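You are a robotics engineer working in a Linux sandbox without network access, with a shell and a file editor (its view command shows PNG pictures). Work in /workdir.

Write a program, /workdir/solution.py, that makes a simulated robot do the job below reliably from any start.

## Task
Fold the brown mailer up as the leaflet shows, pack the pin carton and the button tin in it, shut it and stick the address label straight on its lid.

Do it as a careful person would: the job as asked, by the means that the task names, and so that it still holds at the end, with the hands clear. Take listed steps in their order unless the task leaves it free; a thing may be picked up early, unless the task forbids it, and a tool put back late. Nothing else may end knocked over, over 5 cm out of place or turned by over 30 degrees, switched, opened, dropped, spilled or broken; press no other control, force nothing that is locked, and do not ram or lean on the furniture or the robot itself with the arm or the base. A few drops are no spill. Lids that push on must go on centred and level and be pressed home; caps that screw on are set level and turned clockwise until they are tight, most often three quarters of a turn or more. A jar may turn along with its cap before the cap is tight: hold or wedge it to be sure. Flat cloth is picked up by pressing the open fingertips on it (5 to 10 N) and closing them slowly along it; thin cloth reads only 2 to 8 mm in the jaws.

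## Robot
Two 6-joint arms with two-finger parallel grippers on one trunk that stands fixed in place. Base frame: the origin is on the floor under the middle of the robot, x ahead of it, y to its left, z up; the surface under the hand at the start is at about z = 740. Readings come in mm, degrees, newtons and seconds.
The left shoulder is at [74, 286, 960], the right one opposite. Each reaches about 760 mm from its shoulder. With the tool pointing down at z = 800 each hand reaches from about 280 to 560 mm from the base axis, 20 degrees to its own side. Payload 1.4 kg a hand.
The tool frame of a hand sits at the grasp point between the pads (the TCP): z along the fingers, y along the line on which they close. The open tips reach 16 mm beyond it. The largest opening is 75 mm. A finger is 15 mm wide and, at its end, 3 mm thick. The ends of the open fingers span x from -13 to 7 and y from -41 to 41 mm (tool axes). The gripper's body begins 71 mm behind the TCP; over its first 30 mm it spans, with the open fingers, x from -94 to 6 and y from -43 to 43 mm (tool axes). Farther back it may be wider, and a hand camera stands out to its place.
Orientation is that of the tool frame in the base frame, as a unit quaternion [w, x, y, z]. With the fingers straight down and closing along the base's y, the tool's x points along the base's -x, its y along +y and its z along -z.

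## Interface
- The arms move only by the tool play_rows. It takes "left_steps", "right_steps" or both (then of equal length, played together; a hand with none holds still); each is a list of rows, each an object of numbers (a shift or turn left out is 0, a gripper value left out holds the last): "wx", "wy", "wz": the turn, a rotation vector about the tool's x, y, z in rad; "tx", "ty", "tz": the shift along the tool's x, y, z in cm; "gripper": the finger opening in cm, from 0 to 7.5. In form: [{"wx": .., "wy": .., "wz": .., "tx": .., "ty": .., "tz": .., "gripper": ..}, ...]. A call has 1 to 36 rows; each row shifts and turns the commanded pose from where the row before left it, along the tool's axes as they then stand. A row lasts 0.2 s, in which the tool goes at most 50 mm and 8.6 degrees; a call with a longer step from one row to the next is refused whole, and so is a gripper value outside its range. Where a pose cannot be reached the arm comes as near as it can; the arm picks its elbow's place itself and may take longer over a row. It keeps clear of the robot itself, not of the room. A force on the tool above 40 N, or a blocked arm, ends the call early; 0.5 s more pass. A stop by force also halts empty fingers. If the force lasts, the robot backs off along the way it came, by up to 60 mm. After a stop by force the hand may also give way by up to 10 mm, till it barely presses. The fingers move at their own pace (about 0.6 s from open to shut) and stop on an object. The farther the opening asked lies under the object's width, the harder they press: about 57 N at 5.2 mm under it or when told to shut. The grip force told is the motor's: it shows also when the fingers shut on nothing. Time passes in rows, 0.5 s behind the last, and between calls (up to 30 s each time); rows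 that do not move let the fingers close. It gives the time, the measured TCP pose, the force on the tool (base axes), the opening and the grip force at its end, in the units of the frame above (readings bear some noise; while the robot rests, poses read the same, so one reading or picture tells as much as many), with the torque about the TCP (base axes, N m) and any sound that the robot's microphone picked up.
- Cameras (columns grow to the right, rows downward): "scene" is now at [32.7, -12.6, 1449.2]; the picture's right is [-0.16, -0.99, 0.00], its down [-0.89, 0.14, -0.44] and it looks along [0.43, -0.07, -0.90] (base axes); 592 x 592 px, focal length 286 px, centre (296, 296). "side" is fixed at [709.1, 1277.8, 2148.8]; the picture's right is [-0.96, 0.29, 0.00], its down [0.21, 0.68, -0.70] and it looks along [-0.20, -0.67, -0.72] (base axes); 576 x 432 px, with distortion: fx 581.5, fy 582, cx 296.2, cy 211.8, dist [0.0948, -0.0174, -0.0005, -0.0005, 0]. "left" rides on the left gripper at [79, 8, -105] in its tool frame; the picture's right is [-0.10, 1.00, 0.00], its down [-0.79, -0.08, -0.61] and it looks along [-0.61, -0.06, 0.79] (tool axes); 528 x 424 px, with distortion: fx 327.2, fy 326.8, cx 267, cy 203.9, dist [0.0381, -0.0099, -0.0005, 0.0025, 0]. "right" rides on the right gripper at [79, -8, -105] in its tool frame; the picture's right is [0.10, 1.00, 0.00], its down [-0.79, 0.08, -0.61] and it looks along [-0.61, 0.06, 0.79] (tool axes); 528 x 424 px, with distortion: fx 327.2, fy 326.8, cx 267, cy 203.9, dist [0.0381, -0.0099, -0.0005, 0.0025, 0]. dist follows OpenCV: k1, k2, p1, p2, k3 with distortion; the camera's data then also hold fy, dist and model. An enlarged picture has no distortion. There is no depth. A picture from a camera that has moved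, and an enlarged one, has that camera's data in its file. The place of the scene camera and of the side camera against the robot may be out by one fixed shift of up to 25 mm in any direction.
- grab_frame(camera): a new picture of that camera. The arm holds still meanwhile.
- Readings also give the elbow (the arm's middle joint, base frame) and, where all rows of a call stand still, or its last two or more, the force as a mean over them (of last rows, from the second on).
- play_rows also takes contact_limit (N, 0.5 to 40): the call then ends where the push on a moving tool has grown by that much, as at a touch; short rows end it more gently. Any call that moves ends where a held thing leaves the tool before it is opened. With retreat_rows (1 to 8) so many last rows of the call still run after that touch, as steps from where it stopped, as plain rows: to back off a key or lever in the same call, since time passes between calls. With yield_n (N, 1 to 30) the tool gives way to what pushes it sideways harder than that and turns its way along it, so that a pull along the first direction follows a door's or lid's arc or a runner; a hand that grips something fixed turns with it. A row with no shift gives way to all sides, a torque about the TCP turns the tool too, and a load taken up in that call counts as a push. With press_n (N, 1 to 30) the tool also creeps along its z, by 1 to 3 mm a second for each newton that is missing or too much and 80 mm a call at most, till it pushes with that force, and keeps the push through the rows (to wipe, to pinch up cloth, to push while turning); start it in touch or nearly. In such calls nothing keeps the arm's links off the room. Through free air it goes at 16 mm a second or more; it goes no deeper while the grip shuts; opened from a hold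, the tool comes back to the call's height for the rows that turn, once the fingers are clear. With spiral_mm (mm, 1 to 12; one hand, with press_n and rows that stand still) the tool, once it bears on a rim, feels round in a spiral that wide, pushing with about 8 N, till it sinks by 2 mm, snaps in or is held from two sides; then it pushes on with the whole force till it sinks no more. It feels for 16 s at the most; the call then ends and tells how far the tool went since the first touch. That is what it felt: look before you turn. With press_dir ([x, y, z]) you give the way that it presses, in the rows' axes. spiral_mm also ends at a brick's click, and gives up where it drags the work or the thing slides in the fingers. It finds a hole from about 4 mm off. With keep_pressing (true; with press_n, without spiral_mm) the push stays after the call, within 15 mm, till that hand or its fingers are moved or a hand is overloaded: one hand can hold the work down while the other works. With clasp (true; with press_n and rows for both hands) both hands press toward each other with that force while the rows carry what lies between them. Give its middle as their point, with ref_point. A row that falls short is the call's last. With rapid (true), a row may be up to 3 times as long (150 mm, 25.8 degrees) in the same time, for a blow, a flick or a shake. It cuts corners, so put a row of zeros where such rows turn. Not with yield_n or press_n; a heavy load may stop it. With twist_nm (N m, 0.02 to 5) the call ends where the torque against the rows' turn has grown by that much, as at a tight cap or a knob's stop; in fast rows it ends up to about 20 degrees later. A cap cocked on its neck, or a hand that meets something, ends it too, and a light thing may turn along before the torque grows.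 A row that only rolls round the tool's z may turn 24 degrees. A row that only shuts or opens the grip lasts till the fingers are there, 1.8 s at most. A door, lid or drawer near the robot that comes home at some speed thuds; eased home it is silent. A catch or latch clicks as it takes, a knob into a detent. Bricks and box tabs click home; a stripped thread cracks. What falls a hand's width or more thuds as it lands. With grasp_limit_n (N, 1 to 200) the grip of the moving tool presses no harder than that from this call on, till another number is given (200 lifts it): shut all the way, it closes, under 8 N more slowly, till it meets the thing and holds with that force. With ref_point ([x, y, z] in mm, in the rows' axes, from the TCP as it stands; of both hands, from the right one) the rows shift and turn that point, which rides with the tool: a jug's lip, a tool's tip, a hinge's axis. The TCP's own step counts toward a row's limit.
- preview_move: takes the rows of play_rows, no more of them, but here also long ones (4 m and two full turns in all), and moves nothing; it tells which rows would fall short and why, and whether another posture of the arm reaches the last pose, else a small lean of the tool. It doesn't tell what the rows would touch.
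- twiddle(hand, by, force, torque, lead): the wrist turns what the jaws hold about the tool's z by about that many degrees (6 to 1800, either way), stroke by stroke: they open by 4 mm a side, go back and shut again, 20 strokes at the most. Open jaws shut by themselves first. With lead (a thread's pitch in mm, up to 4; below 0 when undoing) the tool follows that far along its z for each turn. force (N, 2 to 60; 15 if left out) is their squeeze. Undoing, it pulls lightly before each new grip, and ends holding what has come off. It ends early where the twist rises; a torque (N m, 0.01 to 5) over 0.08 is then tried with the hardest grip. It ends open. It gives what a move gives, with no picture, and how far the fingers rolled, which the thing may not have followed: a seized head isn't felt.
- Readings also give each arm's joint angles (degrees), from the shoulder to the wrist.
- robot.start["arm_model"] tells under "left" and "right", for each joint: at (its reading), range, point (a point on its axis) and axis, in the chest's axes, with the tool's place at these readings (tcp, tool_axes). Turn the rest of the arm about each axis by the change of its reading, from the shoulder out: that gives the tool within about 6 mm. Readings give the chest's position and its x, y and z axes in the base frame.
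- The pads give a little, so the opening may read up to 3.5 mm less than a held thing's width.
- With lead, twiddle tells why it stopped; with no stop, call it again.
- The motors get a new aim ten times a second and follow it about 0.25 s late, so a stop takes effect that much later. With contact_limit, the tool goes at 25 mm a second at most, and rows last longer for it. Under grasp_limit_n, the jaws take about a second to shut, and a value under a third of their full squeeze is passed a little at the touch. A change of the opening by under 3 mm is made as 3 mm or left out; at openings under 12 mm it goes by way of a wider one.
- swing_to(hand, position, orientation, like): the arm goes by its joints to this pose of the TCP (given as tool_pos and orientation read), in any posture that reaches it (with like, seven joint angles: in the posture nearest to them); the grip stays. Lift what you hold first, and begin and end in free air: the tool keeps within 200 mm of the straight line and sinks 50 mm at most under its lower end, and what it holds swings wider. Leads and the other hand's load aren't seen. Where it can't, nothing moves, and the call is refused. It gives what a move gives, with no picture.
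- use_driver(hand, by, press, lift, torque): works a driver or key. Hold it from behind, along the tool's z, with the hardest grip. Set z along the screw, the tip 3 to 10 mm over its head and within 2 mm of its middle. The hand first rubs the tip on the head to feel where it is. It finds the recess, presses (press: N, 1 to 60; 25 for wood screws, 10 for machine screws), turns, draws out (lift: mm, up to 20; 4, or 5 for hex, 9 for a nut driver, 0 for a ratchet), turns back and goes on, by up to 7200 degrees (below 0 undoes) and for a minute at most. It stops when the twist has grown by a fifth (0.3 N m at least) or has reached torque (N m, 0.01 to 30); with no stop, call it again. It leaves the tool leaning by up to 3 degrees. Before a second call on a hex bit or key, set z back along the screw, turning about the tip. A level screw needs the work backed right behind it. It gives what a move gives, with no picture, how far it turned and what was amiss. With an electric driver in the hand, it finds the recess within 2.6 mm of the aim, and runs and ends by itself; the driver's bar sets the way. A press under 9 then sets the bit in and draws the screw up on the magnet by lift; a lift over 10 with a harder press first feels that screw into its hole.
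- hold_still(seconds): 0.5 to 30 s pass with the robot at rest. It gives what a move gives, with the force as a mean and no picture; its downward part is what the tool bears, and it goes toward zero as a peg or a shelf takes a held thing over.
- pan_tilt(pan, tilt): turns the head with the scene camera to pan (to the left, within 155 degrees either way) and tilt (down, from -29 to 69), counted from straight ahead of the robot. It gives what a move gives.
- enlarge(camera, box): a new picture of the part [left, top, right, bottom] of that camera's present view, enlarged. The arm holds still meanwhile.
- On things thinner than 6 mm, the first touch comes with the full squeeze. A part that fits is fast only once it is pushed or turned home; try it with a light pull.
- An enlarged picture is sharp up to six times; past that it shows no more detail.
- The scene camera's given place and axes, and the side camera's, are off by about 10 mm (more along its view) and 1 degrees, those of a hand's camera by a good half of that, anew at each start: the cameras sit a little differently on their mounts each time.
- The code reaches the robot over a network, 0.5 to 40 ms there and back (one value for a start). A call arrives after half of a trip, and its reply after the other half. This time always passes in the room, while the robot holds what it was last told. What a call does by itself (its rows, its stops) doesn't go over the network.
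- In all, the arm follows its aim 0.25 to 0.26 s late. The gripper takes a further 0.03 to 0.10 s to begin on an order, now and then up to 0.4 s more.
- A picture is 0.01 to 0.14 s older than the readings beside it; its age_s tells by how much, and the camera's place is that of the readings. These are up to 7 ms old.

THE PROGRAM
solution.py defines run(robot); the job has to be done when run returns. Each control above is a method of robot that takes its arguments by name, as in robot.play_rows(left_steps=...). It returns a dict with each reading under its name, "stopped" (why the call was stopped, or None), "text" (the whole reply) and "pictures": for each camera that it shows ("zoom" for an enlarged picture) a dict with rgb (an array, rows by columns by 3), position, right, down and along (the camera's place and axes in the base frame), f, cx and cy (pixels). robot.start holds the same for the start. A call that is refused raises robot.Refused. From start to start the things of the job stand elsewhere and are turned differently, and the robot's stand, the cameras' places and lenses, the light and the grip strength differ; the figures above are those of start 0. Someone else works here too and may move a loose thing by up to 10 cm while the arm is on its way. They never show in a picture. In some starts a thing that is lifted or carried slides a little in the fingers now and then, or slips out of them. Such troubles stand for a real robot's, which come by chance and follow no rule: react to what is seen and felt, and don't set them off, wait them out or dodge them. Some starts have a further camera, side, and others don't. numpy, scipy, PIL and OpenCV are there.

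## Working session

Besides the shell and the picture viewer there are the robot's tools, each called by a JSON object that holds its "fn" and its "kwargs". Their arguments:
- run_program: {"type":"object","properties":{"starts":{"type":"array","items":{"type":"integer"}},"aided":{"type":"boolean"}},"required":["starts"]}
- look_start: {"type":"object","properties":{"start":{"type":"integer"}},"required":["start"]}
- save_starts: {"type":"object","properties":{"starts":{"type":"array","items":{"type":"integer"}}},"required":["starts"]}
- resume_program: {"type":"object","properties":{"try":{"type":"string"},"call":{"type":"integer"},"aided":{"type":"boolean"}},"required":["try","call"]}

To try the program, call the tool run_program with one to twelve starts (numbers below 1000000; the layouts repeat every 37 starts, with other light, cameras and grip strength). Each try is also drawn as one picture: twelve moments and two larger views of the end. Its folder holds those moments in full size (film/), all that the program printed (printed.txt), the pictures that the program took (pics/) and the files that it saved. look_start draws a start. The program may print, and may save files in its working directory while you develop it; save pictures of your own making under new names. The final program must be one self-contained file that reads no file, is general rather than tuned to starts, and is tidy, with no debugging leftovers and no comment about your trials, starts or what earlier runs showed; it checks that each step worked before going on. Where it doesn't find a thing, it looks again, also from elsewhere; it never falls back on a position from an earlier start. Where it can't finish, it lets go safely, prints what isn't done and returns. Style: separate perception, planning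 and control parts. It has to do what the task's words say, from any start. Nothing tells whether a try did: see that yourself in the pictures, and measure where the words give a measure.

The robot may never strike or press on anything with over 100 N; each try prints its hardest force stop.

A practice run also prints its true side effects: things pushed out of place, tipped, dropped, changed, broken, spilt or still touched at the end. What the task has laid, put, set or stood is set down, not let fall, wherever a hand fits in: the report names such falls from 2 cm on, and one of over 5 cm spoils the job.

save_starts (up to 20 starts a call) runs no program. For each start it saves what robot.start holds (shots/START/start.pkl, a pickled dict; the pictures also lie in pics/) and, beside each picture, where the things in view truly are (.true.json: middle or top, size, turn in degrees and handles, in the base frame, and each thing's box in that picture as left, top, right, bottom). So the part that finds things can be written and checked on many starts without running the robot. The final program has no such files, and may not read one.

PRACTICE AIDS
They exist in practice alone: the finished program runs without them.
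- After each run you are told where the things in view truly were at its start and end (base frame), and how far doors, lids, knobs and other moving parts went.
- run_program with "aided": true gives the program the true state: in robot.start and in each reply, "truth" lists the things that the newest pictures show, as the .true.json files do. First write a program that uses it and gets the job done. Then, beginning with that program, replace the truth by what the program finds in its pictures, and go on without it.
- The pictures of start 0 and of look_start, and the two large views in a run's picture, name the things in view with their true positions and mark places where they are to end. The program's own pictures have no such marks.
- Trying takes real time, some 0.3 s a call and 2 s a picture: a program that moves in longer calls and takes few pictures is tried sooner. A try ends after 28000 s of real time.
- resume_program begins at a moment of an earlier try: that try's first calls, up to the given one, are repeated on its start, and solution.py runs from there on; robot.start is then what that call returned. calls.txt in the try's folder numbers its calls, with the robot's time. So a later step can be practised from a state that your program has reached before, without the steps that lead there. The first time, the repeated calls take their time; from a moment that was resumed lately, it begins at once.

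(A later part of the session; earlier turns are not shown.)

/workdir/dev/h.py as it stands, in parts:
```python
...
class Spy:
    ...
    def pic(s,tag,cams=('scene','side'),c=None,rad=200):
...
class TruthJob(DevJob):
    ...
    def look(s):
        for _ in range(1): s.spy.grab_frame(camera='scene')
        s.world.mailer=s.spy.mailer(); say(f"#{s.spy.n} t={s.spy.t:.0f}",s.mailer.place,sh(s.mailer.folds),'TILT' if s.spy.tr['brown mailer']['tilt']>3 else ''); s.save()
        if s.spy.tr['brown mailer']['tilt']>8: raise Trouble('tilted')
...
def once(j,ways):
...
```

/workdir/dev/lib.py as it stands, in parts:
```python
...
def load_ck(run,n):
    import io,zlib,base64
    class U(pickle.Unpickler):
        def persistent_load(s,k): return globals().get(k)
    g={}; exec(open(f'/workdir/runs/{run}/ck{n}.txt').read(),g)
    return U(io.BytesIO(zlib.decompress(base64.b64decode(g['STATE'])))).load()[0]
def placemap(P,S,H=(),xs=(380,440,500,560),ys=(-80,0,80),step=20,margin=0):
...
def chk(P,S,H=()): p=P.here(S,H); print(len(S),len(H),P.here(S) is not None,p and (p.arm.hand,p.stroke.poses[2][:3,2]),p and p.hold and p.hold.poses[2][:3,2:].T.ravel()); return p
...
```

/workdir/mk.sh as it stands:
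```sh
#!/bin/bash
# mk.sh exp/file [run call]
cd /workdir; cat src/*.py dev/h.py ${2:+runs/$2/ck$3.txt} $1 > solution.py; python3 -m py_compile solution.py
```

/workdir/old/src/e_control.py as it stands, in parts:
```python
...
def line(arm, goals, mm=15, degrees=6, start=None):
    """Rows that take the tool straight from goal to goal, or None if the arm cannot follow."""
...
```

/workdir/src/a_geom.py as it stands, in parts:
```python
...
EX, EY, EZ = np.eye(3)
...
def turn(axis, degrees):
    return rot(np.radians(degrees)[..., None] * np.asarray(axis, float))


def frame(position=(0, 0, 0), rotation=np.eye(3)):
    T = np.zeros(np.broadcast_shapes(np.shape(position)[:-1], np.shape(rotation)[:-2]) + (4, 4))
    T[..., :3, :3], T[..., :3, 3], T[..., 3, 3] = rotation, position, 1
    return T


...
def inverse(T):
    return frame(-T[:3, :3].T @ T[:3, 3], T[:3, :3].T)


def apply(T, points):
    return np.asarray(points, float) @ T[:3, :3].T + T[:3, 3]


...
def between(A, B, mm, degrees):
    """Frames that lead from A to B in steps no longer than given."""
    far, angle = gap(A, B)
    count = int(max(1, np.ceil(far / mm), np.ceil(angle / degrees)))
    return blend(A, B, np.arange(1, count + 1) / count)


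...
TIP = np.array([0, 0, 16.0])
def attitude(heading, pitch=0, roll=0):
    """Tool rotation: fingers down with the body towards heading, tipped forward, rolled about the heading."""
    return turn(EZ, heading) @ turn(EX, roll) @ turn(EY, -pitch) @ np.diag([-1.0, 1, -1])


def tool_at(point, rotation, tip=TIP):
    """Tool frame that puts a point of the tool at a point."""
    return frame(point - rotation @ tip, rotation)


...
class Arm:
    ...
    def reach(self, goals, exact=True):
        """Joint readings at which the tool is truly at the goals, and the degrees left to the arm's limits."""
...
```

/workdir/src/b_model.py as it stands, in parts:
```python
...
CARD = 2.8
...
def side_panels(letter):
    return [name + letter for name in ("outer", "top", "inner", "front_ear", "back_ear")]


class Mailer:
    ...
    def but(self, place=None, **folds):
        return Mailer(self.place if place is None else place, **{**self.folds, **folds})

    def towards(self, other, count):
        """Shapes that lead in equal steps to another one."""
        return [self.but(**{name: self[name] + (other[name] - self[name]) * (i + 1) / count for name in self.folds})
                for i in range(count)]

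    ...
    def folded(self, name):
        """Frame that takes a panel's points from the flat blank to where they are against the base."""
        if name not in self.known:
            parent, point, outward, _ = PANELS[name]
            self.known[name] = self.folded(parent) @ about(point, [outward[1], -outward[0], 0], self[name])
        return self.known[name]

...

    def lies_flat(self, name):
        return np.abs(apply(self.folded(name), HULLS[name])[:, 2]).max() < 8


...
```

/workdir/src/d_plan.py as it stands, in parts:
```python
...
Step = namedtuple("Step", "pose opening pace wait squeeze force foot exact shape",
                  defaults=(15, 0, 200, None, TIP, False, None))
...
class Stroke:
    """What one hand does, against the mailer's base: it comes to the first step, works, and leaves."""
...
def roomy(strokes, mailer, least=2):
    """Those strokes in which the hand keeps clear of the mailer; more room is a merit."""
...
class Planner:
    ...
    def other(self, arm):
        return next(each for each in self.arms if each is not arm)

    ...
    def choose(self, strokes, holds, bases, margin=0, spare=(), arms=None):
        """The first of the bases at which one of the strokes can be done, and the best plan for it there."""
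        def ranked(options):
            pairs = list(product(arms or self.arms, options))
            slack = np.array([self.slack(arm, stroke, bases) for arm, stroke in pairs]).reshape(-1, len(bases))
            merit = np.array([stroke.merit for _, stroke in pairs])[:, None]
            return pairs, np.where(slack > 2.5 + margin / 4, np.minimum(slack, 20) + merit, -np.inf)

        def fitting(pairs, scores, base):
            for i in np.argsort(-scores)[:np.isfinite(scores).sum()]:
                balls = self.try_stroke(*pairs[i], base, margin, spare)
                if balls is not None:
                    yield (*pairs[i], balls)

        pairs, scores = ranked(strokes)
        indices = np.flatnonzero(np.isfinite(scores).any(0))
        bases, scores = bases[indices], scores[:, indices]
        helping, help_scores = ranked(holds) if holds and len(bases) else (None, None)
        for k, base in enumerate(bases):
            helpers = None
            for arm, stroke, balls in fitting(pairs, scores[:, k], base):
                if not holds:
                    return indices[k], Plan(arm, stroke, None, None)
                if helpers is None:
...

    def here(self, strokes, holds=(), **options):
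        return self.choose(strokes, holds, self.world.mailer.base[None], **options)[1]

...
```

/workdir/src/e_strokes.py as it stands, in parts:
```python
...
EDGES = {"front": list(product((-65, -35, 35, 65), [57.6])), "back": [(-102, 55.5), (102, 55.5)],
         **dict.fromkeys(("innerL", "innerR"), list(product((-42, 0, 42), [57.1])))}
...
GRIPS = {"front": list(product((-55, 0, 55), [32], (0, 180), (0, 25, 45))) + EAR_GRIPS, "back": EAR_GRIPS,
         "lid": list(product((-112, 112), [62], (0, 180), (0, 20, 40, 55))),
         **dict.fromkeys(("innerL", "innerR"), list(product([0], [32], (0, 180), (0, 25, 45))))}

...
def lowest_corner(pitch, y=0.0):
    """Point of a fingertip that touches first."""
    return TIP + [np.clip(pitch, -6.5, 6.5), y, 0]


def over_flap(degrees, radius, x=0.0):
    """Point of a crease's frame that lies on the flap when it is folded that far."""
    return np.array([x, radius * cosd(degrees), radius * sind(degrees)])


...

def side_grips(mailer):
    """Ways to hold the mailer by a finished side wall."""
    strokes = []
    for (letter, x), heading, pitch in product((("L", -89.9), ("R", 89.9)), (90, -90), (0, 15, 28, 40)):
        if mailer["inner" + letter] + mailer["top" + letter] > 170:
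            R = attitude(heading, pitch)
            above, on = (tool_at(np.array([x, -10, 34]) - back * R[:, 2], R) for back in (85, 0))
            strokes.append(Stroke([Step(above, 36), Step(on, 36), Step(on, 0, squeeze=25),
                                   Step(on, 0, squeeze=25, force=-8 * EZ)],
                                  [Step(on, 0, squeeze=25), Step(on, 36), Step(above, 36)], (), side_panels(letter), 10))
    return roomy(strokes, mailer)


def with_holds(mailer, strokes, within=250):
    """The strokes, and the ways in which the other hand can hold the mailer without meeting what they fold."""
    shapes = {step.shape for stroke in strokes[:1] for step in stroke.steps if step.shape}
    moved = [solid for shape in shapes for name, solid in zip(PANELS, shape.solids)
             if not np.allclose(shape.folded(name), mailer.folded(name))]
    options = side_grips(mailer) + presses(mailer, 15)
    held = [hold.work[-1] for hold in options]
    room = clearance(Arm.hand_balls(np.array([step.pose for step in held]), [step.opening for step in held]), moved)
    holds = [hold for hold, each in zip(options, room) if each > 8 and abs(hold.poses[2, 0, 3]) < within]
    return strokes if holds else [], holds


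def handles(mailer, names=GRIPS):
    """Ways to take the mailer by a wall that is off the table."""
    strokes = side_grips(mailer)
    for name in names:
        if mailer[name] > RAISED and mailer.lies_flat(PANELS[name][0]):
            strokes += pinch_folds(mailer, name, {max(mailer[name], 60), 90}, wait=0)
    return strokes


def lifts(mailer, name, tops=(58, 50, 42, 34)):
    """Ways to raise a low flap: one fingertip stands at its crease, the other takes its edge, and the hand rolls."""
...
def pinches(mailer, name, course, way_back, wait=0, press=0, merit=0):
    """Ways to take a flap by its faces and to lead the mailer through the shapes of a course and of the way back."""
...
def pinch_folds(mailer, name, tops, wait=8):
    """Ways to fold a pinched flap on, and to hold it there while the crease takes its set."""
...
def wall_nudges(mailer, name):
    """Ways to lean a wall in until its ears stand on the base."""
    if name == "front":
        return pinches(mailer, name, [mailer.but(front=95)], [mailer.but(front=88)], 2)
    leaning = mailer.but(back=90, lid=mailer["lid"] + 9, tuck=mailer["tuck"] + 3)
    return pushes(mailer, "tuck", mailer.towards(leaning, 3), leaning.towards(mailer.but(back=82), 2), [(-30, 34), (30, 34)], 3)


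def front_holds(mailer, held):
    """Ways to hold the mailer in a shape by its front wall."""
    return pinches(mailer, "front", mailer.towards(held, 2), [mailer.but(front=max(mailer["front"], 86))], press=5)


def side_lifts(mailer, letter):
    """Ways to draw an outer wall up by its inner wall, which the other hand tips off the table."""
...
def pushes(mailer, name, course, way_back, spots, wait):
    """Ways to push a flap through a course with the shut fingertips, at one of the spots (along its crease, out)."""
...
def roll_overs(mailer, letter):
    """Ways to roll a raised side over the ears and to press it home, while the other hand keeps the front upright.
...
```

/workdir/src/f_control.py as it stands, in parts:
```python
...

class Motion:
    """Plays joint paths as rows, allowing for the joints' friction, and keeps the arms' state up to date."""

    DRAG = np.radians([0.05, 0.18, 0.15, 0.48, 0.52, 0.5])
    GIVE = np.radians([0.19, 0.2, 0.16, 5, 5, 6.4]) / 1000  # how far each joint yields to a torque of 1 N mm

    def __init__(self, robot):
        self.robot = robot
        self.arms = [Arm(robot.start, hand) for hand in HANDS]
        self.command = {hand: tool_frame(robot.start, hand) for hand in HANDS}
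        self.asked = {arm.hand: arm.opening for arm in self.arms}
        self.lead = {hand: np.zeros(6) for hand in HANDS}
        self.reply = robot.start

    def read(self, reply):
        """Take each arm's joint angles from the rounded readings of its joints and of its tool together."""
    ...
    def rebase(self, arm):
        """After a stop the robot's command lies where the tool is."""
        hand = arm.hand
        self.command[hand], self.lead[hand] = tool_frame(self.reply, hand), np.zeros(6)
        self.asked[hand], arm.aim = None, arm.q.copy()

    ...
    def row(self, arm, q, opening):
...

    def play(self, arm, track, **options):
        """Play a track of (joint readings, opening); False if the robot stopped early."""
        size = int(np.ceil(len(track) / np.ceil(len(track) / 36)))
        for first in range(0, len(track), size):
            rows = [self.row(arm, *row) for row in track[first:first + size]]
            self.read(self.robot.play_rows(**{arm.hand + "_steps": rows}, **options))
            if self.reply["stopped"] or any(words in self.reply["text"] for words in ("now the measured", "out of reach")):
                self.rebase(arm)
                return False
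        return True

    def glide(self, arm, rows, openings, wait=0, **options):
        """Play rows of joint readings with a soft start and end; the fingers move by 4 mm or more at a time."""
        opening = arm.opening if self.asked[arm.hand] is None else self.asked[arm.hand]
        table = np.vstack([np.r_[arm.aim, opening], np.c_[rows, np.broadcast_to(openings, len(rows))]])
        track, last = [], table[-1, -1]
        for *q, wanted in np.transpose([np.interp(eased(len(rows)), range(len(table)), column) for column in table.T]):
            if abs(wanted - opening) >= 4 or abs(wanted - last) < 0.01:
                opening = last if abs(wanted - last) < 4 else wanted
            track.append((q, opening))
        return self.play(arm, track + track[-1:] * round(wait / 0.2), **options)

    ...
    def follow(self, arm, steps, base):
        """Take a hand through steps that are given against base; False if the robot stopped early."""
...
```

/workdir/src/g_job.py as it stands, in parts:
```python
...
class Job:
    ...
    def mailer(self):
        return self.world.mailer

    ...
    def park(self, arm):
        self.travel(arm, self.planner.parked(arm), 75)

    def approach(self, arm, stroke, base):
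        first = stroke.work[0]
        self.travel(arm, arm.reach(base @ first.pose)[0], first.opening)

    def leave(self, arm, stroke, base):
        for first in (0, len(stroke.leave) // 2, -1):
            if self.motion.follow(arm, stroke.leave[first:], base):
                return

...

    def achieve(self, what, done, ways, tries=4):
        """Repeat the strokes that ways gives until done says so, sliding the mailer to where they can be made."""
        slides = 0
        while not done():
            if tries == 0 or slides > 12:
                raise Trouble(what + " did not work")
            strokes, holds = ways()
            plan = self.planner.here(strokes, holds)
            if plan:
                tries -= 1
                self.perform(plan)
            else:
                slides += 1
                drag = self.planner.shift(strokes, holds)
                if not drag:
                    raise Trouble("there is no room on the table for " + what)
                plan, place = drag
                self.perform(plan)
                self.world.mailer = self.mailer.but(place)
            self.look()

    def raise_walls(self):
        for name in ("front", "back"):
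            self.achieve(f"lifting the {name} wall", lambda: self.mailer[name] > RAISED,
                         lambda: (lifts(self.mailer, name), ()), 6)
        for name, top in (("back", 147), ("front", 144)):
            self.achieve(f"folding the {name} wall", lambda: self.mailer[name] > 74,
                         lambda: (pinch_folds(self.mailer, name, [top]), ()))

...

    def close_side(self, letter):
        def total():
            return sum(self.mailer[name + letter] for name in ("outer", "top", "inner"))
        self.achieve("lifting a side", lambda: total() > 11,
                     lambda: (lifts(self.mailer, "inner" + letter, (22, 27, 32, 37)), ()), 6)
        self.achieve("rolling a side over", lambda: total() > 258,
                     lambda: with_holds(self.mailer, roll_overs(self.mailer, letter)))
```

```bash
cd /workdir && cp -r src old/src_c5 && python3 - <<'EOF'
s=open('src/e_strokes.py').read()
s=s.replace('''         "lid": list(product((-112, 112), [62], (0, 180), (0, 20, 40, 55))),
''','''         "tuck": list(product((-25, 25), [30], (0, 180), (0, 25, 45))),
         "wingR": list(product([-14], [30], [0], (30, 45, 58))), "wingL": list(product([14], [30], [180], (30, 45, 58))),
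''')
i=s.index('def side_grips'); k=s.index('def with_holds')
s=s[:i]+'''def side_grips(mailer, held=None):
    """Ways to hold the mailer by a finished side wall, in another shape if that is given."""
    strokes, held = [], held or mailer
    for (letter, x), heading, pitch in product((("L", -89.9), ("R", 89.9)), (90, -90), (0, 15, 28, 40)):
        if mailer.side_is_home(letter):
            R = attitude(heading, pitch)
            above, on = (tool_at(np.array([x, -10, 34]) - back * R[:, 2], R) for back in (85, 0))
            tipped = held.folded("base") @ on
            foot = apply(inverse(tipped), [93.3 * np.sign(held["heel"]), 0, 0])
            strokes.append(Stroke([Step(above, 36), Step(on, 36, exact=True), Step(on, 0, wait=0.2),
                                   Step(tipped, 0, force=-4 * EZ, foot=foot, shape=held)],
                                  [Step(on, 0), Step(on, 36, wait=0.2), Step(above, 36)], (), side_panels(letter), 10))
    return roomy(strokes, mailer)


def rim_presses(mailer):
    """Ways to hold the mailer down by the top of a side wall, clear of the lid's wings."""
    strokes = []
    for x, y, heading, pitch, lean in product((-91, 91), (-15, 10), (90, -90), (0, 20, 35), (30, 38)):
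        R = turn(EY, lean * np.sign(x)) @ attitude(heading, pitch)
        above, near, on = (Step(tool_at(np.array([x, y, z]) - back * R[:, 2], R, lowest_corner(pitch)), 0)
                           for z, back in ((70, 60), (68, 0), (60, 0)))
        work = [above, near._replace(exact=True), on._replace(pace=3), on._replace(pace=5, force=-20 * EZ)]
        strokes.append(Stroke(work, [on._replace(pace=5), near, above], [x, y, 0], side_panels("R" if x > 0 else "L")))
    return roomy(strokes, mailer)


'''+s[k:]
s=s.replace("    return strokes if holds else [], holds\n","    return strokes, holds\n")
s=s.replace("def handles(mailer, names=GRIPS):","def handles(mailer, names=EDGES):")
s=s.replace('''def front_holds(mailer, held):
    """Ways to hold the mailer in a shape by its front wall."""
    return pinches(mailer, "front", mailer.towards(held, 2), [mailer.but(front=max(mailer["front"], 86))], press=5)
''','''def wall_holds(mailer, held):
    """Ways to hold the mailer in a shape by a finished side wall, or else by its front wall."""
    kept = mailer.but(front=max(mailer["front"], 86))
    return side_grips(mailer, held) or pinches(mailer, "front", mailer.towards(held, 2), [kept], press=5)
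''').replace("front_holds(","wall_holds(")
s+='''

def wing_squeezes(mailer, letter):
    """Ways to lay a half folded wing flat on the lid: the fingers slide astride the lid's side, and shut."""
    name, side = "wing" + letter, 1 if letter == "R" else -1
    flat, strokes = mailer.but(**{name: 171}), []
    for pitch in (38, 48, 58):
        def at(shape, off=0, back=0, **options):
            angle, R = shape[name], turn(EX, -90) @ attitude(90 + 90 * side, pitch)
            _, x, z = over_flap(angle, 34) + over_flap(angle - 90, off + CARD / 2)
            behind = np.interp(angle, [80, 110], [7, CARD / 2]) + off / 3
            spot = np.array([side * (82.3 + x), 178, (z - behind) / 2]) - back * R[:, 2]
            return Step(shape.folded("lid") @ tool_at(spot, R, TIP - 5 * EX), z + behind, 8, shape=shape, **options)
        kept = mailer.but(**{name: 92})
        work = [at(mailer, 12, 60), at(mailer, 12, exact=True)] + [at(shape) for shape in [mailer] + mailer.towards(flat, 6)]
        work.append(work[-1]._replace(opening=0, wait=8))
        leave = [at(shape) for shape in flat.towards(kept, 4)] + [at(kept, 8), at(kept, 12, 60)]
        strokes.append(Stroke(work, leave, (), [name, "lid", "tuck"]))
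    return roomy(strokes, mailer)


def tuck_ins(mailer):
    """Ways to lower the lid by its tuck flap, which is pushed in as far as needed to pass behind the front wall."""
    course = [mailer.but(lid=max(lid, min(mailer["lid"], 55)), tuck=max(tuck, mailer["tuck"] + 3))
              for lid, tuck in ((14, 0), (28, 68), (42, 85), (53, 112), (62, 113), (68, 110))]
    return pushes(mailer, "tuck", course, [mailer.but(lid=67, tuck=103)], [(0, 28)], 1)


def lid_presses(mailer):
    """Ways to press the lid home."""
    shut, strokes = mailer.but(lid=91, tuck=89), []
    for heading, pitch in product(range(0, 360, 30), (10, 25)):
        def at(shape, up=0, **options):
            spot = apply(shape.folded("lid"), [0, 200, -CARD / 2]) + up * EZ
            return Step(tool_at(spot, attitude(heading, pitch), lowest_corner(pitch)), 0, 6, shape=shape, **options)
        work = [at(mailer, 60), at(mailer, 10)] + [at(shape) for shape in mailer.towards(shut, 3)]
        strokes.append(Stroke(work + [at(shut, force=-14 * EZ, wait=8)], [at(shut), at(shut, 70)], [0, -34, 0], ["lid"]))
    return roomy(strokes, mailer)
'''
open('src/e_strokes.py','w').write(s)

s=open('src/b_model.py').read()
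s=s.replace('''    def lies_flat(self''','''    def side_is_home(self, letter):
        return self["outer" + letter] > 80 and self["top" + letter] + self["inner" + letter] > 168

    def lies_flat(self''')
open('src/b_model.py','w').write(s)

s=open('src/d_plan.py').read()
s=s.replace('''        pairs, scores = ranked(strokes)
''','''        if not strokes or holds == []:
            return None, None
        pairs, scores = ranked(strokes)
''').replace("holds=()","holds=None")
s=s.replace('''"""The first of the bases at which one of the strokes can be done, and the best plan for it there."""''','''"""The first of the bases at which one of the strokes can be done, and the best plan for it there.

        The other hand does one of the holds meanwhile, unless that is None.
        """''')
open('src/d_plan.py','w').write(s)

s=open('src/g_job.py').read()
s=s.replace("(lifts(self.mailer, name), ())","(lifts(self.mailer, name), None)").replace("[top]), ())","[top]), None)")
i=s.index('    def close_side')
s=s[:i]+'''    def close_side(self, letter):
        def ways():
            if self.mailer["outer" + letter] < 32:
                return side_lifts(self.mailer, letter)
            if self.mailer["back"] < 82:
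                return wall_nudges(self.mailer, "back"), None
            return roll_overs(self.mailer, letter)
        self.achieve("closing a side", lambda: self.mailer.side_is_home(letter), ways, 8)

    def fold_wing(self, letter):
        def ways():
            if self.mailer[name] < 45:
                return pinch_folds(self.mailer, name, [108]), side_grips(self.mailer)
            return wing_squeezes(self.mailer, letter), side_grips(self.mailer)
        name = "wing" + letter
        self.achieve("folding a wing", lambda: self.mailer[name] > 88, ways)

    def shut_lid(self):
        def ways():
            if self.mailer["tuck"] < 40:
                return pinch_folds(self.mailer, "tuck", [100]), rim_presses(self.mailer)
            if self.mailer["lid"] < 63 or self.mailer["tuck"] < 85:
                return tuck_ins(self.mailer), rim_presses(self.mailer)
            return lid_presses(self.mailer), None
        self.achieve("shutting the lid", lambda: self.mailer["lid"] > 86, ways, 6)
'''
open('src/g_job.py','w').write(s)
EOF
cat dev/lib.py
```

```text
import sys,pickle,re,glob,json,time
for _f in sorted(glob.glob('/workdir/src/*.py')): exec(compile(open(_f).read(),_f,'exec'))
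np.set_printoptions(suppress=True,linewidth=200,precision=1,legacy="1.25")
def layout(i):
    o={}
    for f in glob.glob(f'/workdir/shots/{i}/pics/*.true.json'):
        d=json.load(open(f)); d=d if isinstance(d,list) else d.get('things',d)
        for t in d: o[t['name']]=t
    return o
def shot(i): return pickle.load(open(f'/workdir/shots/{i}/start.pkl','rb'))
def offline(i,edge=300,leaf=760):
    st=shot(i);tr=layout(i);W=World()
    for n in ('pin carton','button tin'):
        if n in tr: t=tr[n]; W.things[n]=Prism(level_frame([*t['centre'][:2],t['yaw']],748.5),rectangle(*t['size'][:2]),17)
    if 'address label' in tr: t=tr['address label']; W.things['feeder']=Prism(level_frame([*t['centre'][:2],t['yaw']],777.5)@frame([0,28,0]),rectangle(120,143),75)
    W.things['leaflet']=Prism(frame([leaf+30,30,880]),rectangle(60,420),280)
    W.edge=np.array([1,0,-float(edge)]); b=tr['brown mailer']; W.mailer=Mailer([*b['centre'][:2],b['yaw']])
    return W,Planner(W,[Arm(st,h) for h in HANDS])
def settle_plan(W,P,ways,say=True):
    for k in range(8):
        t=time.time();s,h=ways(W.mailer);p=P.here(s,h)
        if p:
            if say: print(' ok',p.arm.hand,p.stroke.poses[0][:3,2],p.stroke.poses[0][:3,3],W.mailer.place,'hold' if p.hold else '',p.hold.poses[2][:3,3] if p.hold else '',round(time.time()-t,1))
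            return p
        p,pl=P.shift(s,h)
        if say: print('   drag',p.arm.hand,pl,'lift' if (pl==W.mailer.place).all() else 'press' if p.stroke.work[-1].force is not None else 'grip',round(time.time()-t,1))
        W.mailer=(p.stroke.leave[-1].shape or W.mailer).but(pl)
    raise Trouble('drags')
def selfcheck(st,m):
    out=[]
    for s,p in zip(st.steps,Arm.hand_balls(st.poses,st.openings)):
        R=Arm.RADII[:len(p)]; sh=s.shape or m
        d=np.array([(so.distance(p)-R)+np.where((np.arange(len(p))<34)&(n in st.touches or sh.lies_flat(n)),999,0) for n,so in zip(PANELS,sh.solids)]); a,b=np.unravel_index(d.argmin(),d.shape)
        out.append(f"{d.min():.0f}:{list(PANELS)[a]}/{b}")
    return ' '.join(out)
def reachmap(P,S,arm=1,rs=range(300,640,40),step=15):
    a=P.arms[arm]; print('yaw-bearing ',' '.join(f'{y:4d}' for y in range(-180,180,step)))
    for r in rs:
        b=-30*a.side; pl=np.array([[a.shoulder[0]+r*cosd(b),a.shoulder[1]+r*sind(b),y+b] for y in range(-180,180,step)])
        sl=np.max([P.slack(a,st,level_frame(pl,741.4)) for st in S],0); print(f'{r:11d} ',' '.join(f'{s:4.0f}' if s>2.5 else '   .' for s in sl))
def load_ck(run,n):
    import io,zlib,base64
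    class U(pickle.Unpickler):
        def persistent_load(s,k): return globals().get(k)
    g={}; exec(open(f'/workdir/runs/{run}/ck{n}.txt').read(),g)
    return U(io.BytesIO(zlib.decompress(base64.b64decode(g['STATE'])))).load()[0]
def placemap(P,S,H=(),xs=(380,440,500,560),ys=(-80,0,80),step=20,margin=0):
    th=P.world.things; P.world.things={}; e=P.world.edge; P.world.edge=np.array([1,0,-320.])
    print('     yaw ',' '.join(f'{y:4d}' for y in range(-180,180,step)))
    for x in xs:
        for y in ys:
            out=[]
            for yaw in range(-180,180,step):
                p=P.choose(S,H,level_frame([[x,y,yaw]],741.4),margin)[1]
                out.append('   '+(p.arm.hand[0] if p else '.'))
            print(f'{x:4d} {y:4d}',' '.join(out))
    P.world.things=th; P.world.edge=e
def chk(P,S,H=()): p=P.here(S,H); print(len(S),len(H),P.here(S) is not None,p and (p.arm.hand,p.stroke.poses[2][:3,2]),p and p.hold and p.hold.poses[2][:3,2:].T.ravel()); return p
def pairs(P,S,H):
    b=P.world.mailer.base
    def fit(X): return [(a,s,P.try_stroke(a,s,b,0)) for a in P.arms for s in X if P.slack(a,s,b[None])[0]>2.5 and P.try_stroke(a,s,b,0) is not None]
    out=[]
    for (a,s,B),(h,t,O) in product(fit(S),fit(H)):
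        if a is not h:
            D=norm(B[:,:,None]-O[len(t.work)-1])-Arm.RADII[:,None]-Arm.RADII
            out.append((D.min().round(),np.unravel_index(D.argmin(),D.shape),a.hand,s.poses[2][:3,2],t.poses[2][:3,2:].T.ravel()))
    for o in sorted(out,key=lambda o:-o[0])[:4]: print(o)
```

```bash
cd /workdir && sed -i 's/H=()/H=None/g; s/print(len(S),len(H)/print(len(S),H and len(H)/' dev/lib.py && cat > /tmp/a.py <<'EOF'
exec(open('/workdir/dev/lib.py').read())
d=load_ck('070_start28',248); P=d['planner']; W=d['world']; m=W.mailer
def show(n,m,S,H=None,**k):
    W.mailer=m; print(n); chk(P,S,H); placemap(P,S,H,ys=(-60,60),**k)
chk(P,*side_lifts(m,'L'))
W.mailer=m2=m.but(outerL=46,innerL=20); chk(P,*roll_overs(m2,'L'))
m=m.but(outerL=90,topL=90,innerL=90,back_earL=90,front_earL=90)
show('wing',m,pinch_folds(m,'wingR',[108]),side_grips(m))
m=m.but(wingR=60); show('sq',m,wing_squeezes(m,'R'),side_grips(m))
m=m.but(wingR=97); show('wingL',m,pinch_folds(m,'wingL',[108]),side_grips(m))
m=m.but(wingL=97); show('tuck',m,pinch_folds(m,'tuck',[100]),rim_presses(m))
m=m.but(tuck=55); show('tuckin',m,tuck_ins(m),rim_presses(m))
m=m.but(lid=66,tuck=103); show('press',m,lid_presses(m),xs=[440])
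EOF
time python3 /tmp/a.py
```

```text
2 2 True None None
3 2 True ('left', array([ 0.6,  0.4, -0.7])) [  0.    0.6  -0.8  89.9 -20.3  46.3]
wing
3 4 False None None
     yaw  -180 -160 -140 -120 -100  -80  -60  -40  -20    0   20   40   60   80  100  120  140  160
 380  -60    .    .    .    .    .    .    .    .    .    .    .    .    .    .    .    .    .    .
 380   60    .    .    .    .    .    .    .    .    .    .    .    .    .    .    .    .    .    .
 440  -60    .    .    .    .    .    .    .    .    .    .    .    .    .    .    .    .    .    .
 440   60    .    .    .    .    .    .    .    .    .    .    .    .    .    .    .    .    .    .
 500  -60    .    .    .    .    .    .    .    .    .    .    .    .    .    .    .    .    .    .
 500   60    .    .    .    .    .    .    .    .    .    .    .    .    .    .    .    .    .    .
 560  -60    .    .    .    .    .    .    .    .    .    .    .    .    .    .    .    .    .    .
 560   60    .    .    .    .    .    .    .    .    .    .    .    .    .    .    .    .    .    .
sq
3 3 True ('right', array([-0.8, -0. , -0.5])) [  0.    0.5  -0.9 -89.9 -17.5  48.1]
     yaw  -180 -160 -140 -120 -100  -80  -60  -40  -20    0   20   40   60   80  100  120  140  160
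 380  -60    r    r    r    r    r    r    .    .    .    .    .    .    .    .    .    .    .    .
 380   60    r    r    r    r    r    r    .    .    .    .    .    .    .    .    .    .    .    .
 440  -60    r    r    r    r    r    .    .    .    .    .    .    .    .    .    .    .    .    .
 440   60    r    r    r    r    r    r    .    .    .    .    .    .    .    .    .    .    .    .
 500  -60    .    r    r    r    r    .    .    .    .    .    .    .    .    .    .    .    .    .
 500   60    .    r    r    r    r    .    .    .    .    .    .    .    .    .    .    .    .    .
 560  -60    .    .    r    r    r    .    .    .    .    .    .    .    .    .    .    .    .    .
 560   60    .    .    r    r    r    .    .    .    .    .    .    .    .    .    .    .    .    .
wingL
3 3 False None None
     yaw  -180 -160 -140 -120 -100  -80  -60  -40  -20    0   20   40   60   80  100  120  140  160
 380  -60    .    .    .    .    .    .    .    .    .    .    .    .    .    .    .    .    .    .
 380   60    .    .    .    .    .    .    .    .    .    .    .    .    .    .    .    .    .    .
 440  -60    .    .    .    .    .    .    .    .    .    .    .    .    .    .    .    .    .    .
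 440   60    .    .    .    .    .    .    .    .    .    .    .    .    .    .    .    .    .    .
 500  -60    .    .    .    .    .    .    .    .    .    .    .    .    .    .    .    .    .    .
 500   60    .    .    .    .    .    .    .    .    .    .    .    .    .    .    .    .    .    .
 560  -60    .    .    .    .    .    .    .    .    .    .    .    .    .    .    .    .    .    .
 560   60    .    .    .    .    .    .    .    .    .    .    .    .    .    .    .    .    .    .
tuck
12 48 False None None
     yaw  -180 -160 -140 -120 -100  -80  -60  -40  -20    0   20   40   60   80  100  120  140  160
 380  -60    .    .    .    .    .    .    .    .    .    .    .    .    .    .    .    .    .    .
 380   60    .    .    .    .    .    .    .    .    .    .    .    .    .    .    .    .    .    .
 440  -60    .    .    .    .    .    .    l    l    .    .    .    .    .    .    .    .    l    .
 440   60    .    .    r    .    .    .    .    .    .    .    .    .    .    .    .    .    .    .
 500  -60    .    .    .    .    .    .    l    l    .    .    .    .    .    .    .    .    .    .
 500   60    .    .    .    r    .    .    .    .    .    .    .    .    .    .    .    .    .    .
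 560  -60    .    .    .    .    .    .    .    .    .    .    .    .    .    .    .    .    .    .
 560   60    .    .    .    .    .    .    .    .    .    .    .    .    .    .    .    .    .    .
tuckin
274 48 True ('right', array([-0.3,  0.6, -0.8])) [   0.6    0.3   -0.7 -101.6  -14.4   73.6]
     yaw  -180 -160 -140 -120 -100  -80  -60  -40  -20    0   20   40   60   80  100  120  140  160
 380  -60    .    r    r    r    r    r    l    l    l    .    r    r    r    r    l    l    l    l
 380   60    .    r    r    r    r    r    r    l    l    .    r    r    r    r    l    l    l    l
 440  -60    l    l    r    r    r    r    l    r    r    r    r    r    r    r    l    l    l    l
 440   60    l    l    l    r    r    r    r    r    r    r    r    r    r    r    l    l    l    l
 500  -60    l    l    l    r    r    r    r    r    r    r    r    r    r    .    .    l    l    l
 500   60    l    l    l    l    r    r    r    r    r    r    r    r    r    .    .    l    l    l
 560  -60    l    l    l    r    r    r    r    r    r    r    r    r    r    .    .    l    l    l
 560   60    l    l    l    r    l    l    l    r    r    r    r    r    .    .    .    l    l    l
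press
21 None True ('right', array([ 0. ,  0.2, -1. ])) None
     yaw  -180 -160 -140 -120 -100  -80  -60  -40  -20    0   20   40   60   80  100  120  140  160
 440  -60    r    l    r    r    r    r    r    r    r    r    r    r    r    r    r    l    l    l
 440   60    l    l    l    l    l    l    l    r    r    r    l    r    r    l    l    l    l    l
real	0m29.082s
user	0m28.970s
sys	0m0.196s
```

```bash
cd /workdir && python3 - <<'EOF'
s=open('src/e_strokes.py').read()
s=s.replace('''"wingR": list(product([-14], [30], [0], (30, 45, 58))), "wingL": list(product([14], [30], [180], (30, 45, 58))),''','''"wingR": [(-14, 30, 180, -pitch) for pitch in (20, 32, 44)], "wingL": [(14, 30, 0, -pitch) for pitch in (20, 32, 44)],''')
s=s.replace("return side_grips(mailer, held) or pinches","return side_grips(mailer, held) + pinches")
open('src/e_strokes.py','w').write(s)
s=open('src/g_job.py').read()
s=s.replace('''self.mailer["tuck"] < 40''','''self.mailer["tuck"] < 30''').replace('"tuck", [100]','"tuck", [78]')
open('src/g_job.py','w').write(s)
EOF
cat > /tmp/a.py <<'EOF'
exec(open('/workdir/dev/lib.py').read())
d=load_ck('070_start28',248); P=d['planner']; W=d['world']; m=W.mailer
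def show(n,m,S,H=None,**k):
    W.mailer=m; print(n); chk(P,S,H); placemap(P,S,H,ys=(0,),**k)
chk(P,*side_lifts(m,'L')); pairs(P,*side_lifts(m,'L'))
m=m.but(outerL=90,topL=90,innerL=90,back_earL=90,front_earL=90)
show('wing',m,pinch_folds(m,'wingR',[108]),side_grips(m))
m=m.but(wingR=97); show('wingL',m,pinch_folds(m,'wingL',[108]),side_grips(m))
m=m.but(wingL=97); show('tuck',m,pinch_folds(m,'tuck',[78]),rim_presses(m))
EOF
time python3 /tmp/a.py
```

```text
2 15 True None None
(15.0, (10, 51, 51), 'left', array([ 0.6,  0.4, -0.7]), array([ -0.7,  -0. ,  -0.7,  11.3, -53.7,  43.3]))
(13.0, (10, 51, 51), 'left', array([ 0.6,  0.4, -0.7]), array([  0. ,   0.6,  -0.8,  89.9, -20.3,  46.3]))
(5.0, (10, 51, 51), 'left', array([ 0.6,  0.4, -0.7]), array([ -0.4,  -0. ,  -0.9,  61.8, -53.7,  46.5]))
(-5.0, (10, 51, 51), 'left', array([ 0.6,  0.4, -0.7]), array([  0. ,   0.5,  -0.9,  89.9, -17.5,  48.1]))
wing
3 4 True None None
     yaw  -180 -160 -140 -120 -100  -80  -60  -40  -20    0   20   40   60   80  100  120  140  160
 380    0    .    .    .    .    .    .    .    .    .    .    .    .    .    .    .    .    .    .
 440    0    .    .    .    .    .    .    .    .    .    .    .    .    .    .    .    .    .    .
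 500    0    .    .    .    .    r    .    .    .    .    .    .    .    .    .    .    .    .    .
 560    0    .    .    .    .    .    .    .    .    .    .    .    .    .    .    .    .    .    .
wingL
3 3 True None None
     yaw  -180 -160 -140 -120 -100  -80  -60  -40  -20    0   20   40   60   80  100  120  140  160
 380    0    .    .    .    .    .    .    .    .    .    .    .    .    .    .    .    .    .    .
 440    0    .    .    .    .    .    .    .    .    .    .    .    .    .    .    .    .    .    .
 500    0    .    .    .    .    .    l    .    .    .    .    .    .    .    .    .    .    .    .
 560    0    .    .    .    .    .    .    .    .    .    .    .    .    .    .    .    .    .    .
tuck
12 48 True ('left', array([ 0.7, -0. , -0.7])) [ -0.4   0.6  -0.7  99.4 -18.9  74.6]
     yaw  -180 -160 -140 -120 -100  -80  -60  -40  -20    0   20   40   60   80  100  120  140  160
 380    0    .    r    r    r    r    l    l    l    l    .    r    r    r    .    .    l    l    l
 440    0    .    .    r    r    r    l    l    l    .    .    .    r    r    .    .    l    l    .
 500    0    .    .    .    r    r    .    l    l    .    .    .    .    r    .    .    l    l    .
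 560    0    .    .    .    r    .    .    l    .    .    .    .    .    .    .    .    .    .    .
real	0m6.335s
user	0m6.472s
sys	0m0.068s
```

```bash
cd /workdir && sed -i 's/\[108\]), side_grips/[108]), rim_presses/; s/letter), side_grips(self.mailer)/letter), rim_presses(self.mailer)/' src/g_job.py && cat > /tmp/a.py <<'EOF'
exec(open('/workdir/dev/lib.py').read())
d=load_ck('070_start28',248); P=d['planner']; W=d['world']; m=W.mailer
def show(n,m,S,H=None,**k):
    W.mailer=m; print(n); chk(P,S,H); placemap(P,S,H,ys=(0,),**k)
show('lift43',m,*side_lifts(m,'L'))
m=m.but(innerL=0); show('lift0',m,*side_lifts(m,'L'))
m=m.but(outerL=90,topL=90,innerL=90,back_earL=90,front_earL=90)
show('wing',m,pinch_folds(m,'wingR',[108]),rim_presses(m))
m=m.but(wingR=60); show('sq',m,wing_squeezes(m,'R'),rim_presses(m))
EOF
time python3 /tmp/a.py
cat > exp/t8.py <<'EOF'
JOB=TruthJob
def main(j,spy):
    global VERBOSE
    j.look()
    j.close_side('L')
    j.fold_wing('R'); j.fold_wing('L'); spy.pic('w')
    j.shut_lid(); spy.pic('s')
    spy.hold_still(seconds=30); j.look()
EOF
./mk.sh exp/t8.py 070_start28 248
```

```text
lift43
2 15 True None None
     yaw  -180 -160 -140 -120 -100  -80  -60  -40  -20    0   20   40   60   80  100  120  140  160
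 380    0    .    .    l    l    l    .    .    .    .    .    .    .    .    .    .    .    .    .
 440    0    .    .    l    l    l    l    .    .    .    .    .    .    .    .    .    .    .    .
 500    0    .    .    .    l    l    l    .    .    .    .    .    .    .    .    .    .    .    .
 560    0    .    .    .    l    l    l    .    .    .    .    .    .    .    .    .    .    .    .
lift0
2 16 True None None
     yaw  -180 -160 -140 -120 -100  -80  -60  -40  -20    0   20   40   60   80  100  120  140  160
 380    0    .    .    l    l    l    .    .    .    .    .    .    .    .    .    .    .    .    .
 440    0    .    .    .    l    l    l    .    .    .    .    .    .    .    .    .    .    .    .
 500    0    .    .    .    l    l    l    .    .    .    .    .    .    .    .    .    .    .    .
 560    0    .    .    .    .    l    l    .    .    .    .    .    .    .    .    .    .    .    .
wing
3 32 True ('right', array([-0.8, -0. , -0.5])) [  0.5   0.3  -0.8 -99.6 -14.4  74.9]
     yaw  -180 -160 -140 -120 -100  -80  -60  -40  -20    0   20   40   60   80  100  120  140  160
 380    0    .    .    .    r    r    r    .    .    .    .    .    .    .    .    .    .    .    l
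 440    0    .    .    .    r    r    .    .    .    .    .    .    .    .    .    .    .    .    .
 500    0    .    .    .    r    r    .    .    .    .    .    .    .    .    .    .    .    .    .
 560    0    .    .    .    r    r    .    .    .    .    .    .    .    .    .    .    .    .    .
sq
3 23 True ('right', array([-0.8, -0. , -0.5])) [  0.5   0.3  -0.8 -99.6 -14.4  74.9]
     yaw  -180 -160 -140 -120 -100  -80  -60  -40  -20    0   20   40   60   80  100  120  140  160
 380    0    .    r    r    r    r    r    .    .    .    .    .    .    l    l    l    l    l    l
 440    0    .    .    r    r    r    .    .    .    .    .    .    .    .    l    l    l    l    .
 500    0    .    .    .    r    r    .    .    .    .    .    .    .    .    l    l    l    .    .
 560    0    .    .    .    r    r    .    .    .    .    .    .    .    .    .    l    l    .    .
real	0m5.939s
user	0m5.990s
sys	0m0.152s
```

{"fn": "resume_program", "kwargs": {"try": "070_start28", "call": 248, "aided": true}}

```text
start 28: the program ran to its end; ended at 882 s after 47 calls; force stops 3, the hardest at 47 N; side effects: pc box right side is still touched; pc box left side is still touched; pc box left inner is still touched; picture: runs/071_start28/film.png
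truly, at the start (base frame, mm): brown mailer middle [403.0, -1.0, 741.0], turned -98.0 degrees; pin carton middle [676.0, 223.0, 748.0], turned -140.0 degrees; brown mailer inside top [406.0, -2.0, 743.0], turned -98.0 degrees; button tin middle [388.0, 336.0, 748.0], turned 18.0 degrees; address label middle [608.0, -337.0, 815.0], turned -78.0 degrees; brown mailer right front ear middle [307.0, -103.0, 741.0], turned to -0.0 degrees (shut 90.0, open 0.0); brown mailer left front ear middle [337.0, 122.0, 741.0], turned to -0.0 degrees (shut 90.0, open 0.0); brown mailer right outer wall middle [386.0, -123.0, 741.0], turned to -0.0 degrees (shut 90.0, open 0.0); brown mailer left wall top middle [423.0, 152.0, 741.0], turned to 0.0 degrees (shut 90.0, open 0.0); brown mailer left inner wall middle [427.0, 184.0, 741.0], turned to 0.0 degrees (shut 90.0, open 0.0); brown mailer left outer wall middle [419.0, 120.0, 741.0], turned to -0.0 degrees (shut 90.0, open 0.0); brown mailer right wall top middle [382.0, -155.0, 741.0], turned to 0.0 degrees (shut 90.0, open 0.0); brown mailer front wall middle [321.0, 10.0, 741.0], turned to -0.0 degrees (shut 90.0, open 0.0); brown mailer right inner wall middle [378.0, -186.0, 741.0], turned to 0.0 degrees (shut 90.0, open 0.0); brown mailer right back ear middle [468.0, -125.0, 741.0], turned to 0.0 degrees (shut 90.0, open 0.0); brown mailer left back ear middle [498.0, 101.0, 741.0], turned to 0.0 degrees (shut 90.0, open 0.0)
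truly, at the end (base frame, mm): brown mailer middle [355.0, 192.0, 936.0], turned -89.0 degrees; pin carton middle [676.0, 223.0, 748.0], turned -140.0 degrees; brown mailer inside top [359.0, 192.0, 934.0], turned -89.0 degrees; button tin middle [388.0, 336.0, 748.0], turned 18.0 degrees; address label middle [608.0, -337.0, 815.0], turned -78.0 degrees; brown mailer left front ear middle [350.0, 280.0, 980.0], turned to 89.4 degrees (shut 90.0, open 0.0); brown mailer left outer wall middle [373.0, 285.0, 961.0], turned to 89.0 degrees (shut 90.0, open 0.0); brown mailer left inner wall middle [380.0, 269.0, 967.0], turned to 122.8 degrees (shut 90.0, open 0.0); brown mailer right wall top middle [397.0, 101.0, 974.0], turned to 94.3 degrees (shut 90.0, open 0.0); brown mailer left back ear middle [396.0, 283.0, 939.0], turned to 89.4 degrees (shut 90.0, open 0.0); brown mailer right outer wall middle [378.0, 98.0, 953.0], turned to 89.7 degrees (shut 90.0, open 0.0); brown mailer right lid wing middle [480.0, 90.0, 968.0], turned to -0.5 degrees (shut 90.0, open 0.0); brown mailer right inner wall middle [377.0, 105.0, 953.0], turned to 85.0 degrees (shut 90.0, open 0.0); brown mailer right front ear middle [355.0, 100.0, 972.0], turned to 89.5 degrees (shut 90.0, open 0.0); brown mailer front wall middle [336.0, 189.0, 994.0], turned to 91.0 degrees (shut 90.0, open 0.0); brown mailer left lid wing middle [476.0, 296.0, 976.0], turned to -2.2 degrees (shut 90.0, open 0.0)
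truly, parts that move: brown mailer right front ear turns from 90 (shut) to 0 (open) degrees: -0 at the start, -0 to 89.9 on the way, 89.5 at the end; brown mailer left front ear turns from 90 (shut) to 0 (open) degrees: -0 at the start, -0 to 90.1 on the way, 89.4 at the end; brown mailer right outer wall turns from 90 (shut) to 0 (open) degrees: -0 at the start, -0 to 90.4 on the way, 89.7 at the end; brown mailer left wall top turns from 90 (shut) to 0 (open) degrees: 0 at the start, -1.4 to 51.1 on the way, 31.4 at the end; brown mailer left inner wall turns from 90 (shut) to 0 (open) degrees: 0 at the start, 0 to 140 on the way, 122.8 at the end; brown mailer left outer wall turns from 90 (shut) to 0 (open) degrees: -0 at the start, -0 to 90.5 on the way, 89 at the end; brown mailer right wall top turns from 90 (shut) to 0 (open) degrees: 0 at the start, 0 to 94.3 on the way, 94.3 at the end; brown mailer front wall turns from 90 (shut) to 0 (open) degrees: -0 at the start, -0 to 91.1 on the way, 91 at the end
#249 t=0 [396.   0. -86.] front=90 back=88 oR=90 tR=88 iR=91 beR=90 feR=90 iL=43 beL=82 feL=88 
  do left z=[ 0.   0.5 -0.9] at=[ 90. -57. 123.] n=11  cpu=2
#259 t=792 [426.  -3. -89.] front=90 back=88 oR=90 tR=87 iR=92 beR=90 feR=90 iL=43 beL=82 feL=88 
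  do left z=[ 0.4  0.7 -0.6] at=[-213.  -61.  108.] n=16 hold [ 11. -54.  43.] cpu=2
#280 t=846 [422.  -7. -89.] front=91 back=88 oR=90 tR=87 iR=92 beR=90 feR=90 oL=38 iL=34 beL=83 feL=88 
  do left z=[ 0.6  0.4 -0.7] at=[-241.   -5.   59.] n=19 hold [ 90. -20.  46.] cpu=3
   ! 291 ['stopped in row 6 (left hand): the held thing left the tool; the commanded pose is now the measured one']
   ! 293 ['stopped in row 9 (left hand): the force on the tool passed its limit at 44 N (the readings are from after the stop); the commanded pose is now the measured one']
   ! 294 ['stopped in row 7 (left hand): the force on the tool passed its limit at 47 N (the readings are from after the stop); the commanded pose is now the measured one']
   ! 295 ['stopped in row 6 (left hand): the force on the tool passed its limit at 46 N (the readings are from after the stop); the commanded pose is now the measured one']
e(f"the {arm.hand} arm is blocked")
<run_path>.Trouble: the left arm is blocked

real 152 cpu 3
```

```bash
cd /workdir && python3 - <<'EOF'
s=open('src/f_control.py').read()
i=s.index('    def play(self'); k=s.index('    def glide')
s=s[:i]+'''    def play(self, arm, track, carrying=False, **options):
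        """Play a track of (joint readings, opening); False if the robot stopped early.

        Card that gives way between the fingers ends a call as a lost load does, so the track is then taken up again.
        """
        while track:
            size = int(np.ceil(len(track) / np.ceil(len(track) / 36)))
            rows = [self.row(arm, *row) for row in track[:size]]
            self.read(self.robot.play_rows(**{arm.hand + "_steps": rows}, **options))
            text = self.reply["text"]
            self.clicks += sum(line.count("click") for line in text.splitlines() if line.startswith("heard"))
            if self.reply["stopped"] or "now the measured" in text or "out of reach" in text:
                self.rebase(arm)
                emptied = re.search(r"row (\\d+).*held thing left", text)
                if carrying or not emptied:
                    return False
                size = int(emptied[1])
            track = track[size:]
        return True

'''+s[k:]
s=s.replace("        self.reply = robot.start\n","        self.reply = robot.start\n        self.clicks = 0\n")
s=s.replace("class Motion:\n","class Motion:\n").replace("    GIVE = ","    clicks = 0\n    GIVE = ")
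open('src/f_control.py','w').write(s)
s=open('src/a_geom.py').read()
s="import re\n"+s
open('src/a_geom.py','w').write(s)
s=open('src/g_job.py').read()
i=s.index('    def leave(self'); k=s.index('    def achieve')
s=s[:i]+'''    def back_off(self, arm):
        """Let go, and draw the fingers out the way they point."""
        opening = min(75, arm.opening + 16) if arm.opening > 1 else 0
        for _ in range(3):
            out = frame(15 * EZ) @ arm.aimed @ frame(-65 * EZ)
            self.motion.play(arm, [(arm.aim, opening)] * 3, grasp_limit_n=200)
            if self.motion.glide(arm, arm.reach(between(arm.aimed, out, 12, 6))[0], opening):
                return

    def work(self, arm, steps, base):
        """Follow steps, and back off if that fails."""
        done = self.motion.follow(arm, steps, base)
        if not done:
            self.back_off(arm)
        return done

    def perform(self, plan):
        """Do a stroke, with the other hand holding the mailer or out of the way."""
        base, (arm, stroke, helper, hold) = self.mailer.base, plan
        self.park(arm if hold else self.planner.other(arm))
        if hold:
            self.approach(helper, hold, base)
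            if not self.work(helper, hold.work[1:], base):
                return
            self.world.mailer = hold.work[-1].shape or self.mailer
        self.approach(arm, stroke, base)
        if self.work(arm, stroke.work[1:], base) and self.work(arm, stroke.leave, base):
            self.world.mailer = stroke.leave[-1].shape or self.mailer
        if hold:
            self.park(arm)
            self.work(helper, hold.leave, base)
            self.world.mailer = self.mailer.but(heel=0)

'''+s[k:]
open('src/g_job.py','w').write(s)
EOF
cat > exp/t8.py <<'EOF'
JOB=TruthJob
def main(j,spy):
    global VERBOSE
    j.look()
    VERBOSE=True
    once(j,lambda:roll_overs(j.mailer,'L'))
EOF
./mk.sh exp/t8.py 071_start28 280; grep -n "^29[0-2]\|^28[7-9]" runs/071_start28/calls.txt
```

```text
287:287 863.6 s play_rows
288:288 864.5 s play_rows
289:289 865.5 s play_rows
290:290 871.3 s play_rows
291:291 873.5 s play_rows
292:292 876.4 s play_rows
```

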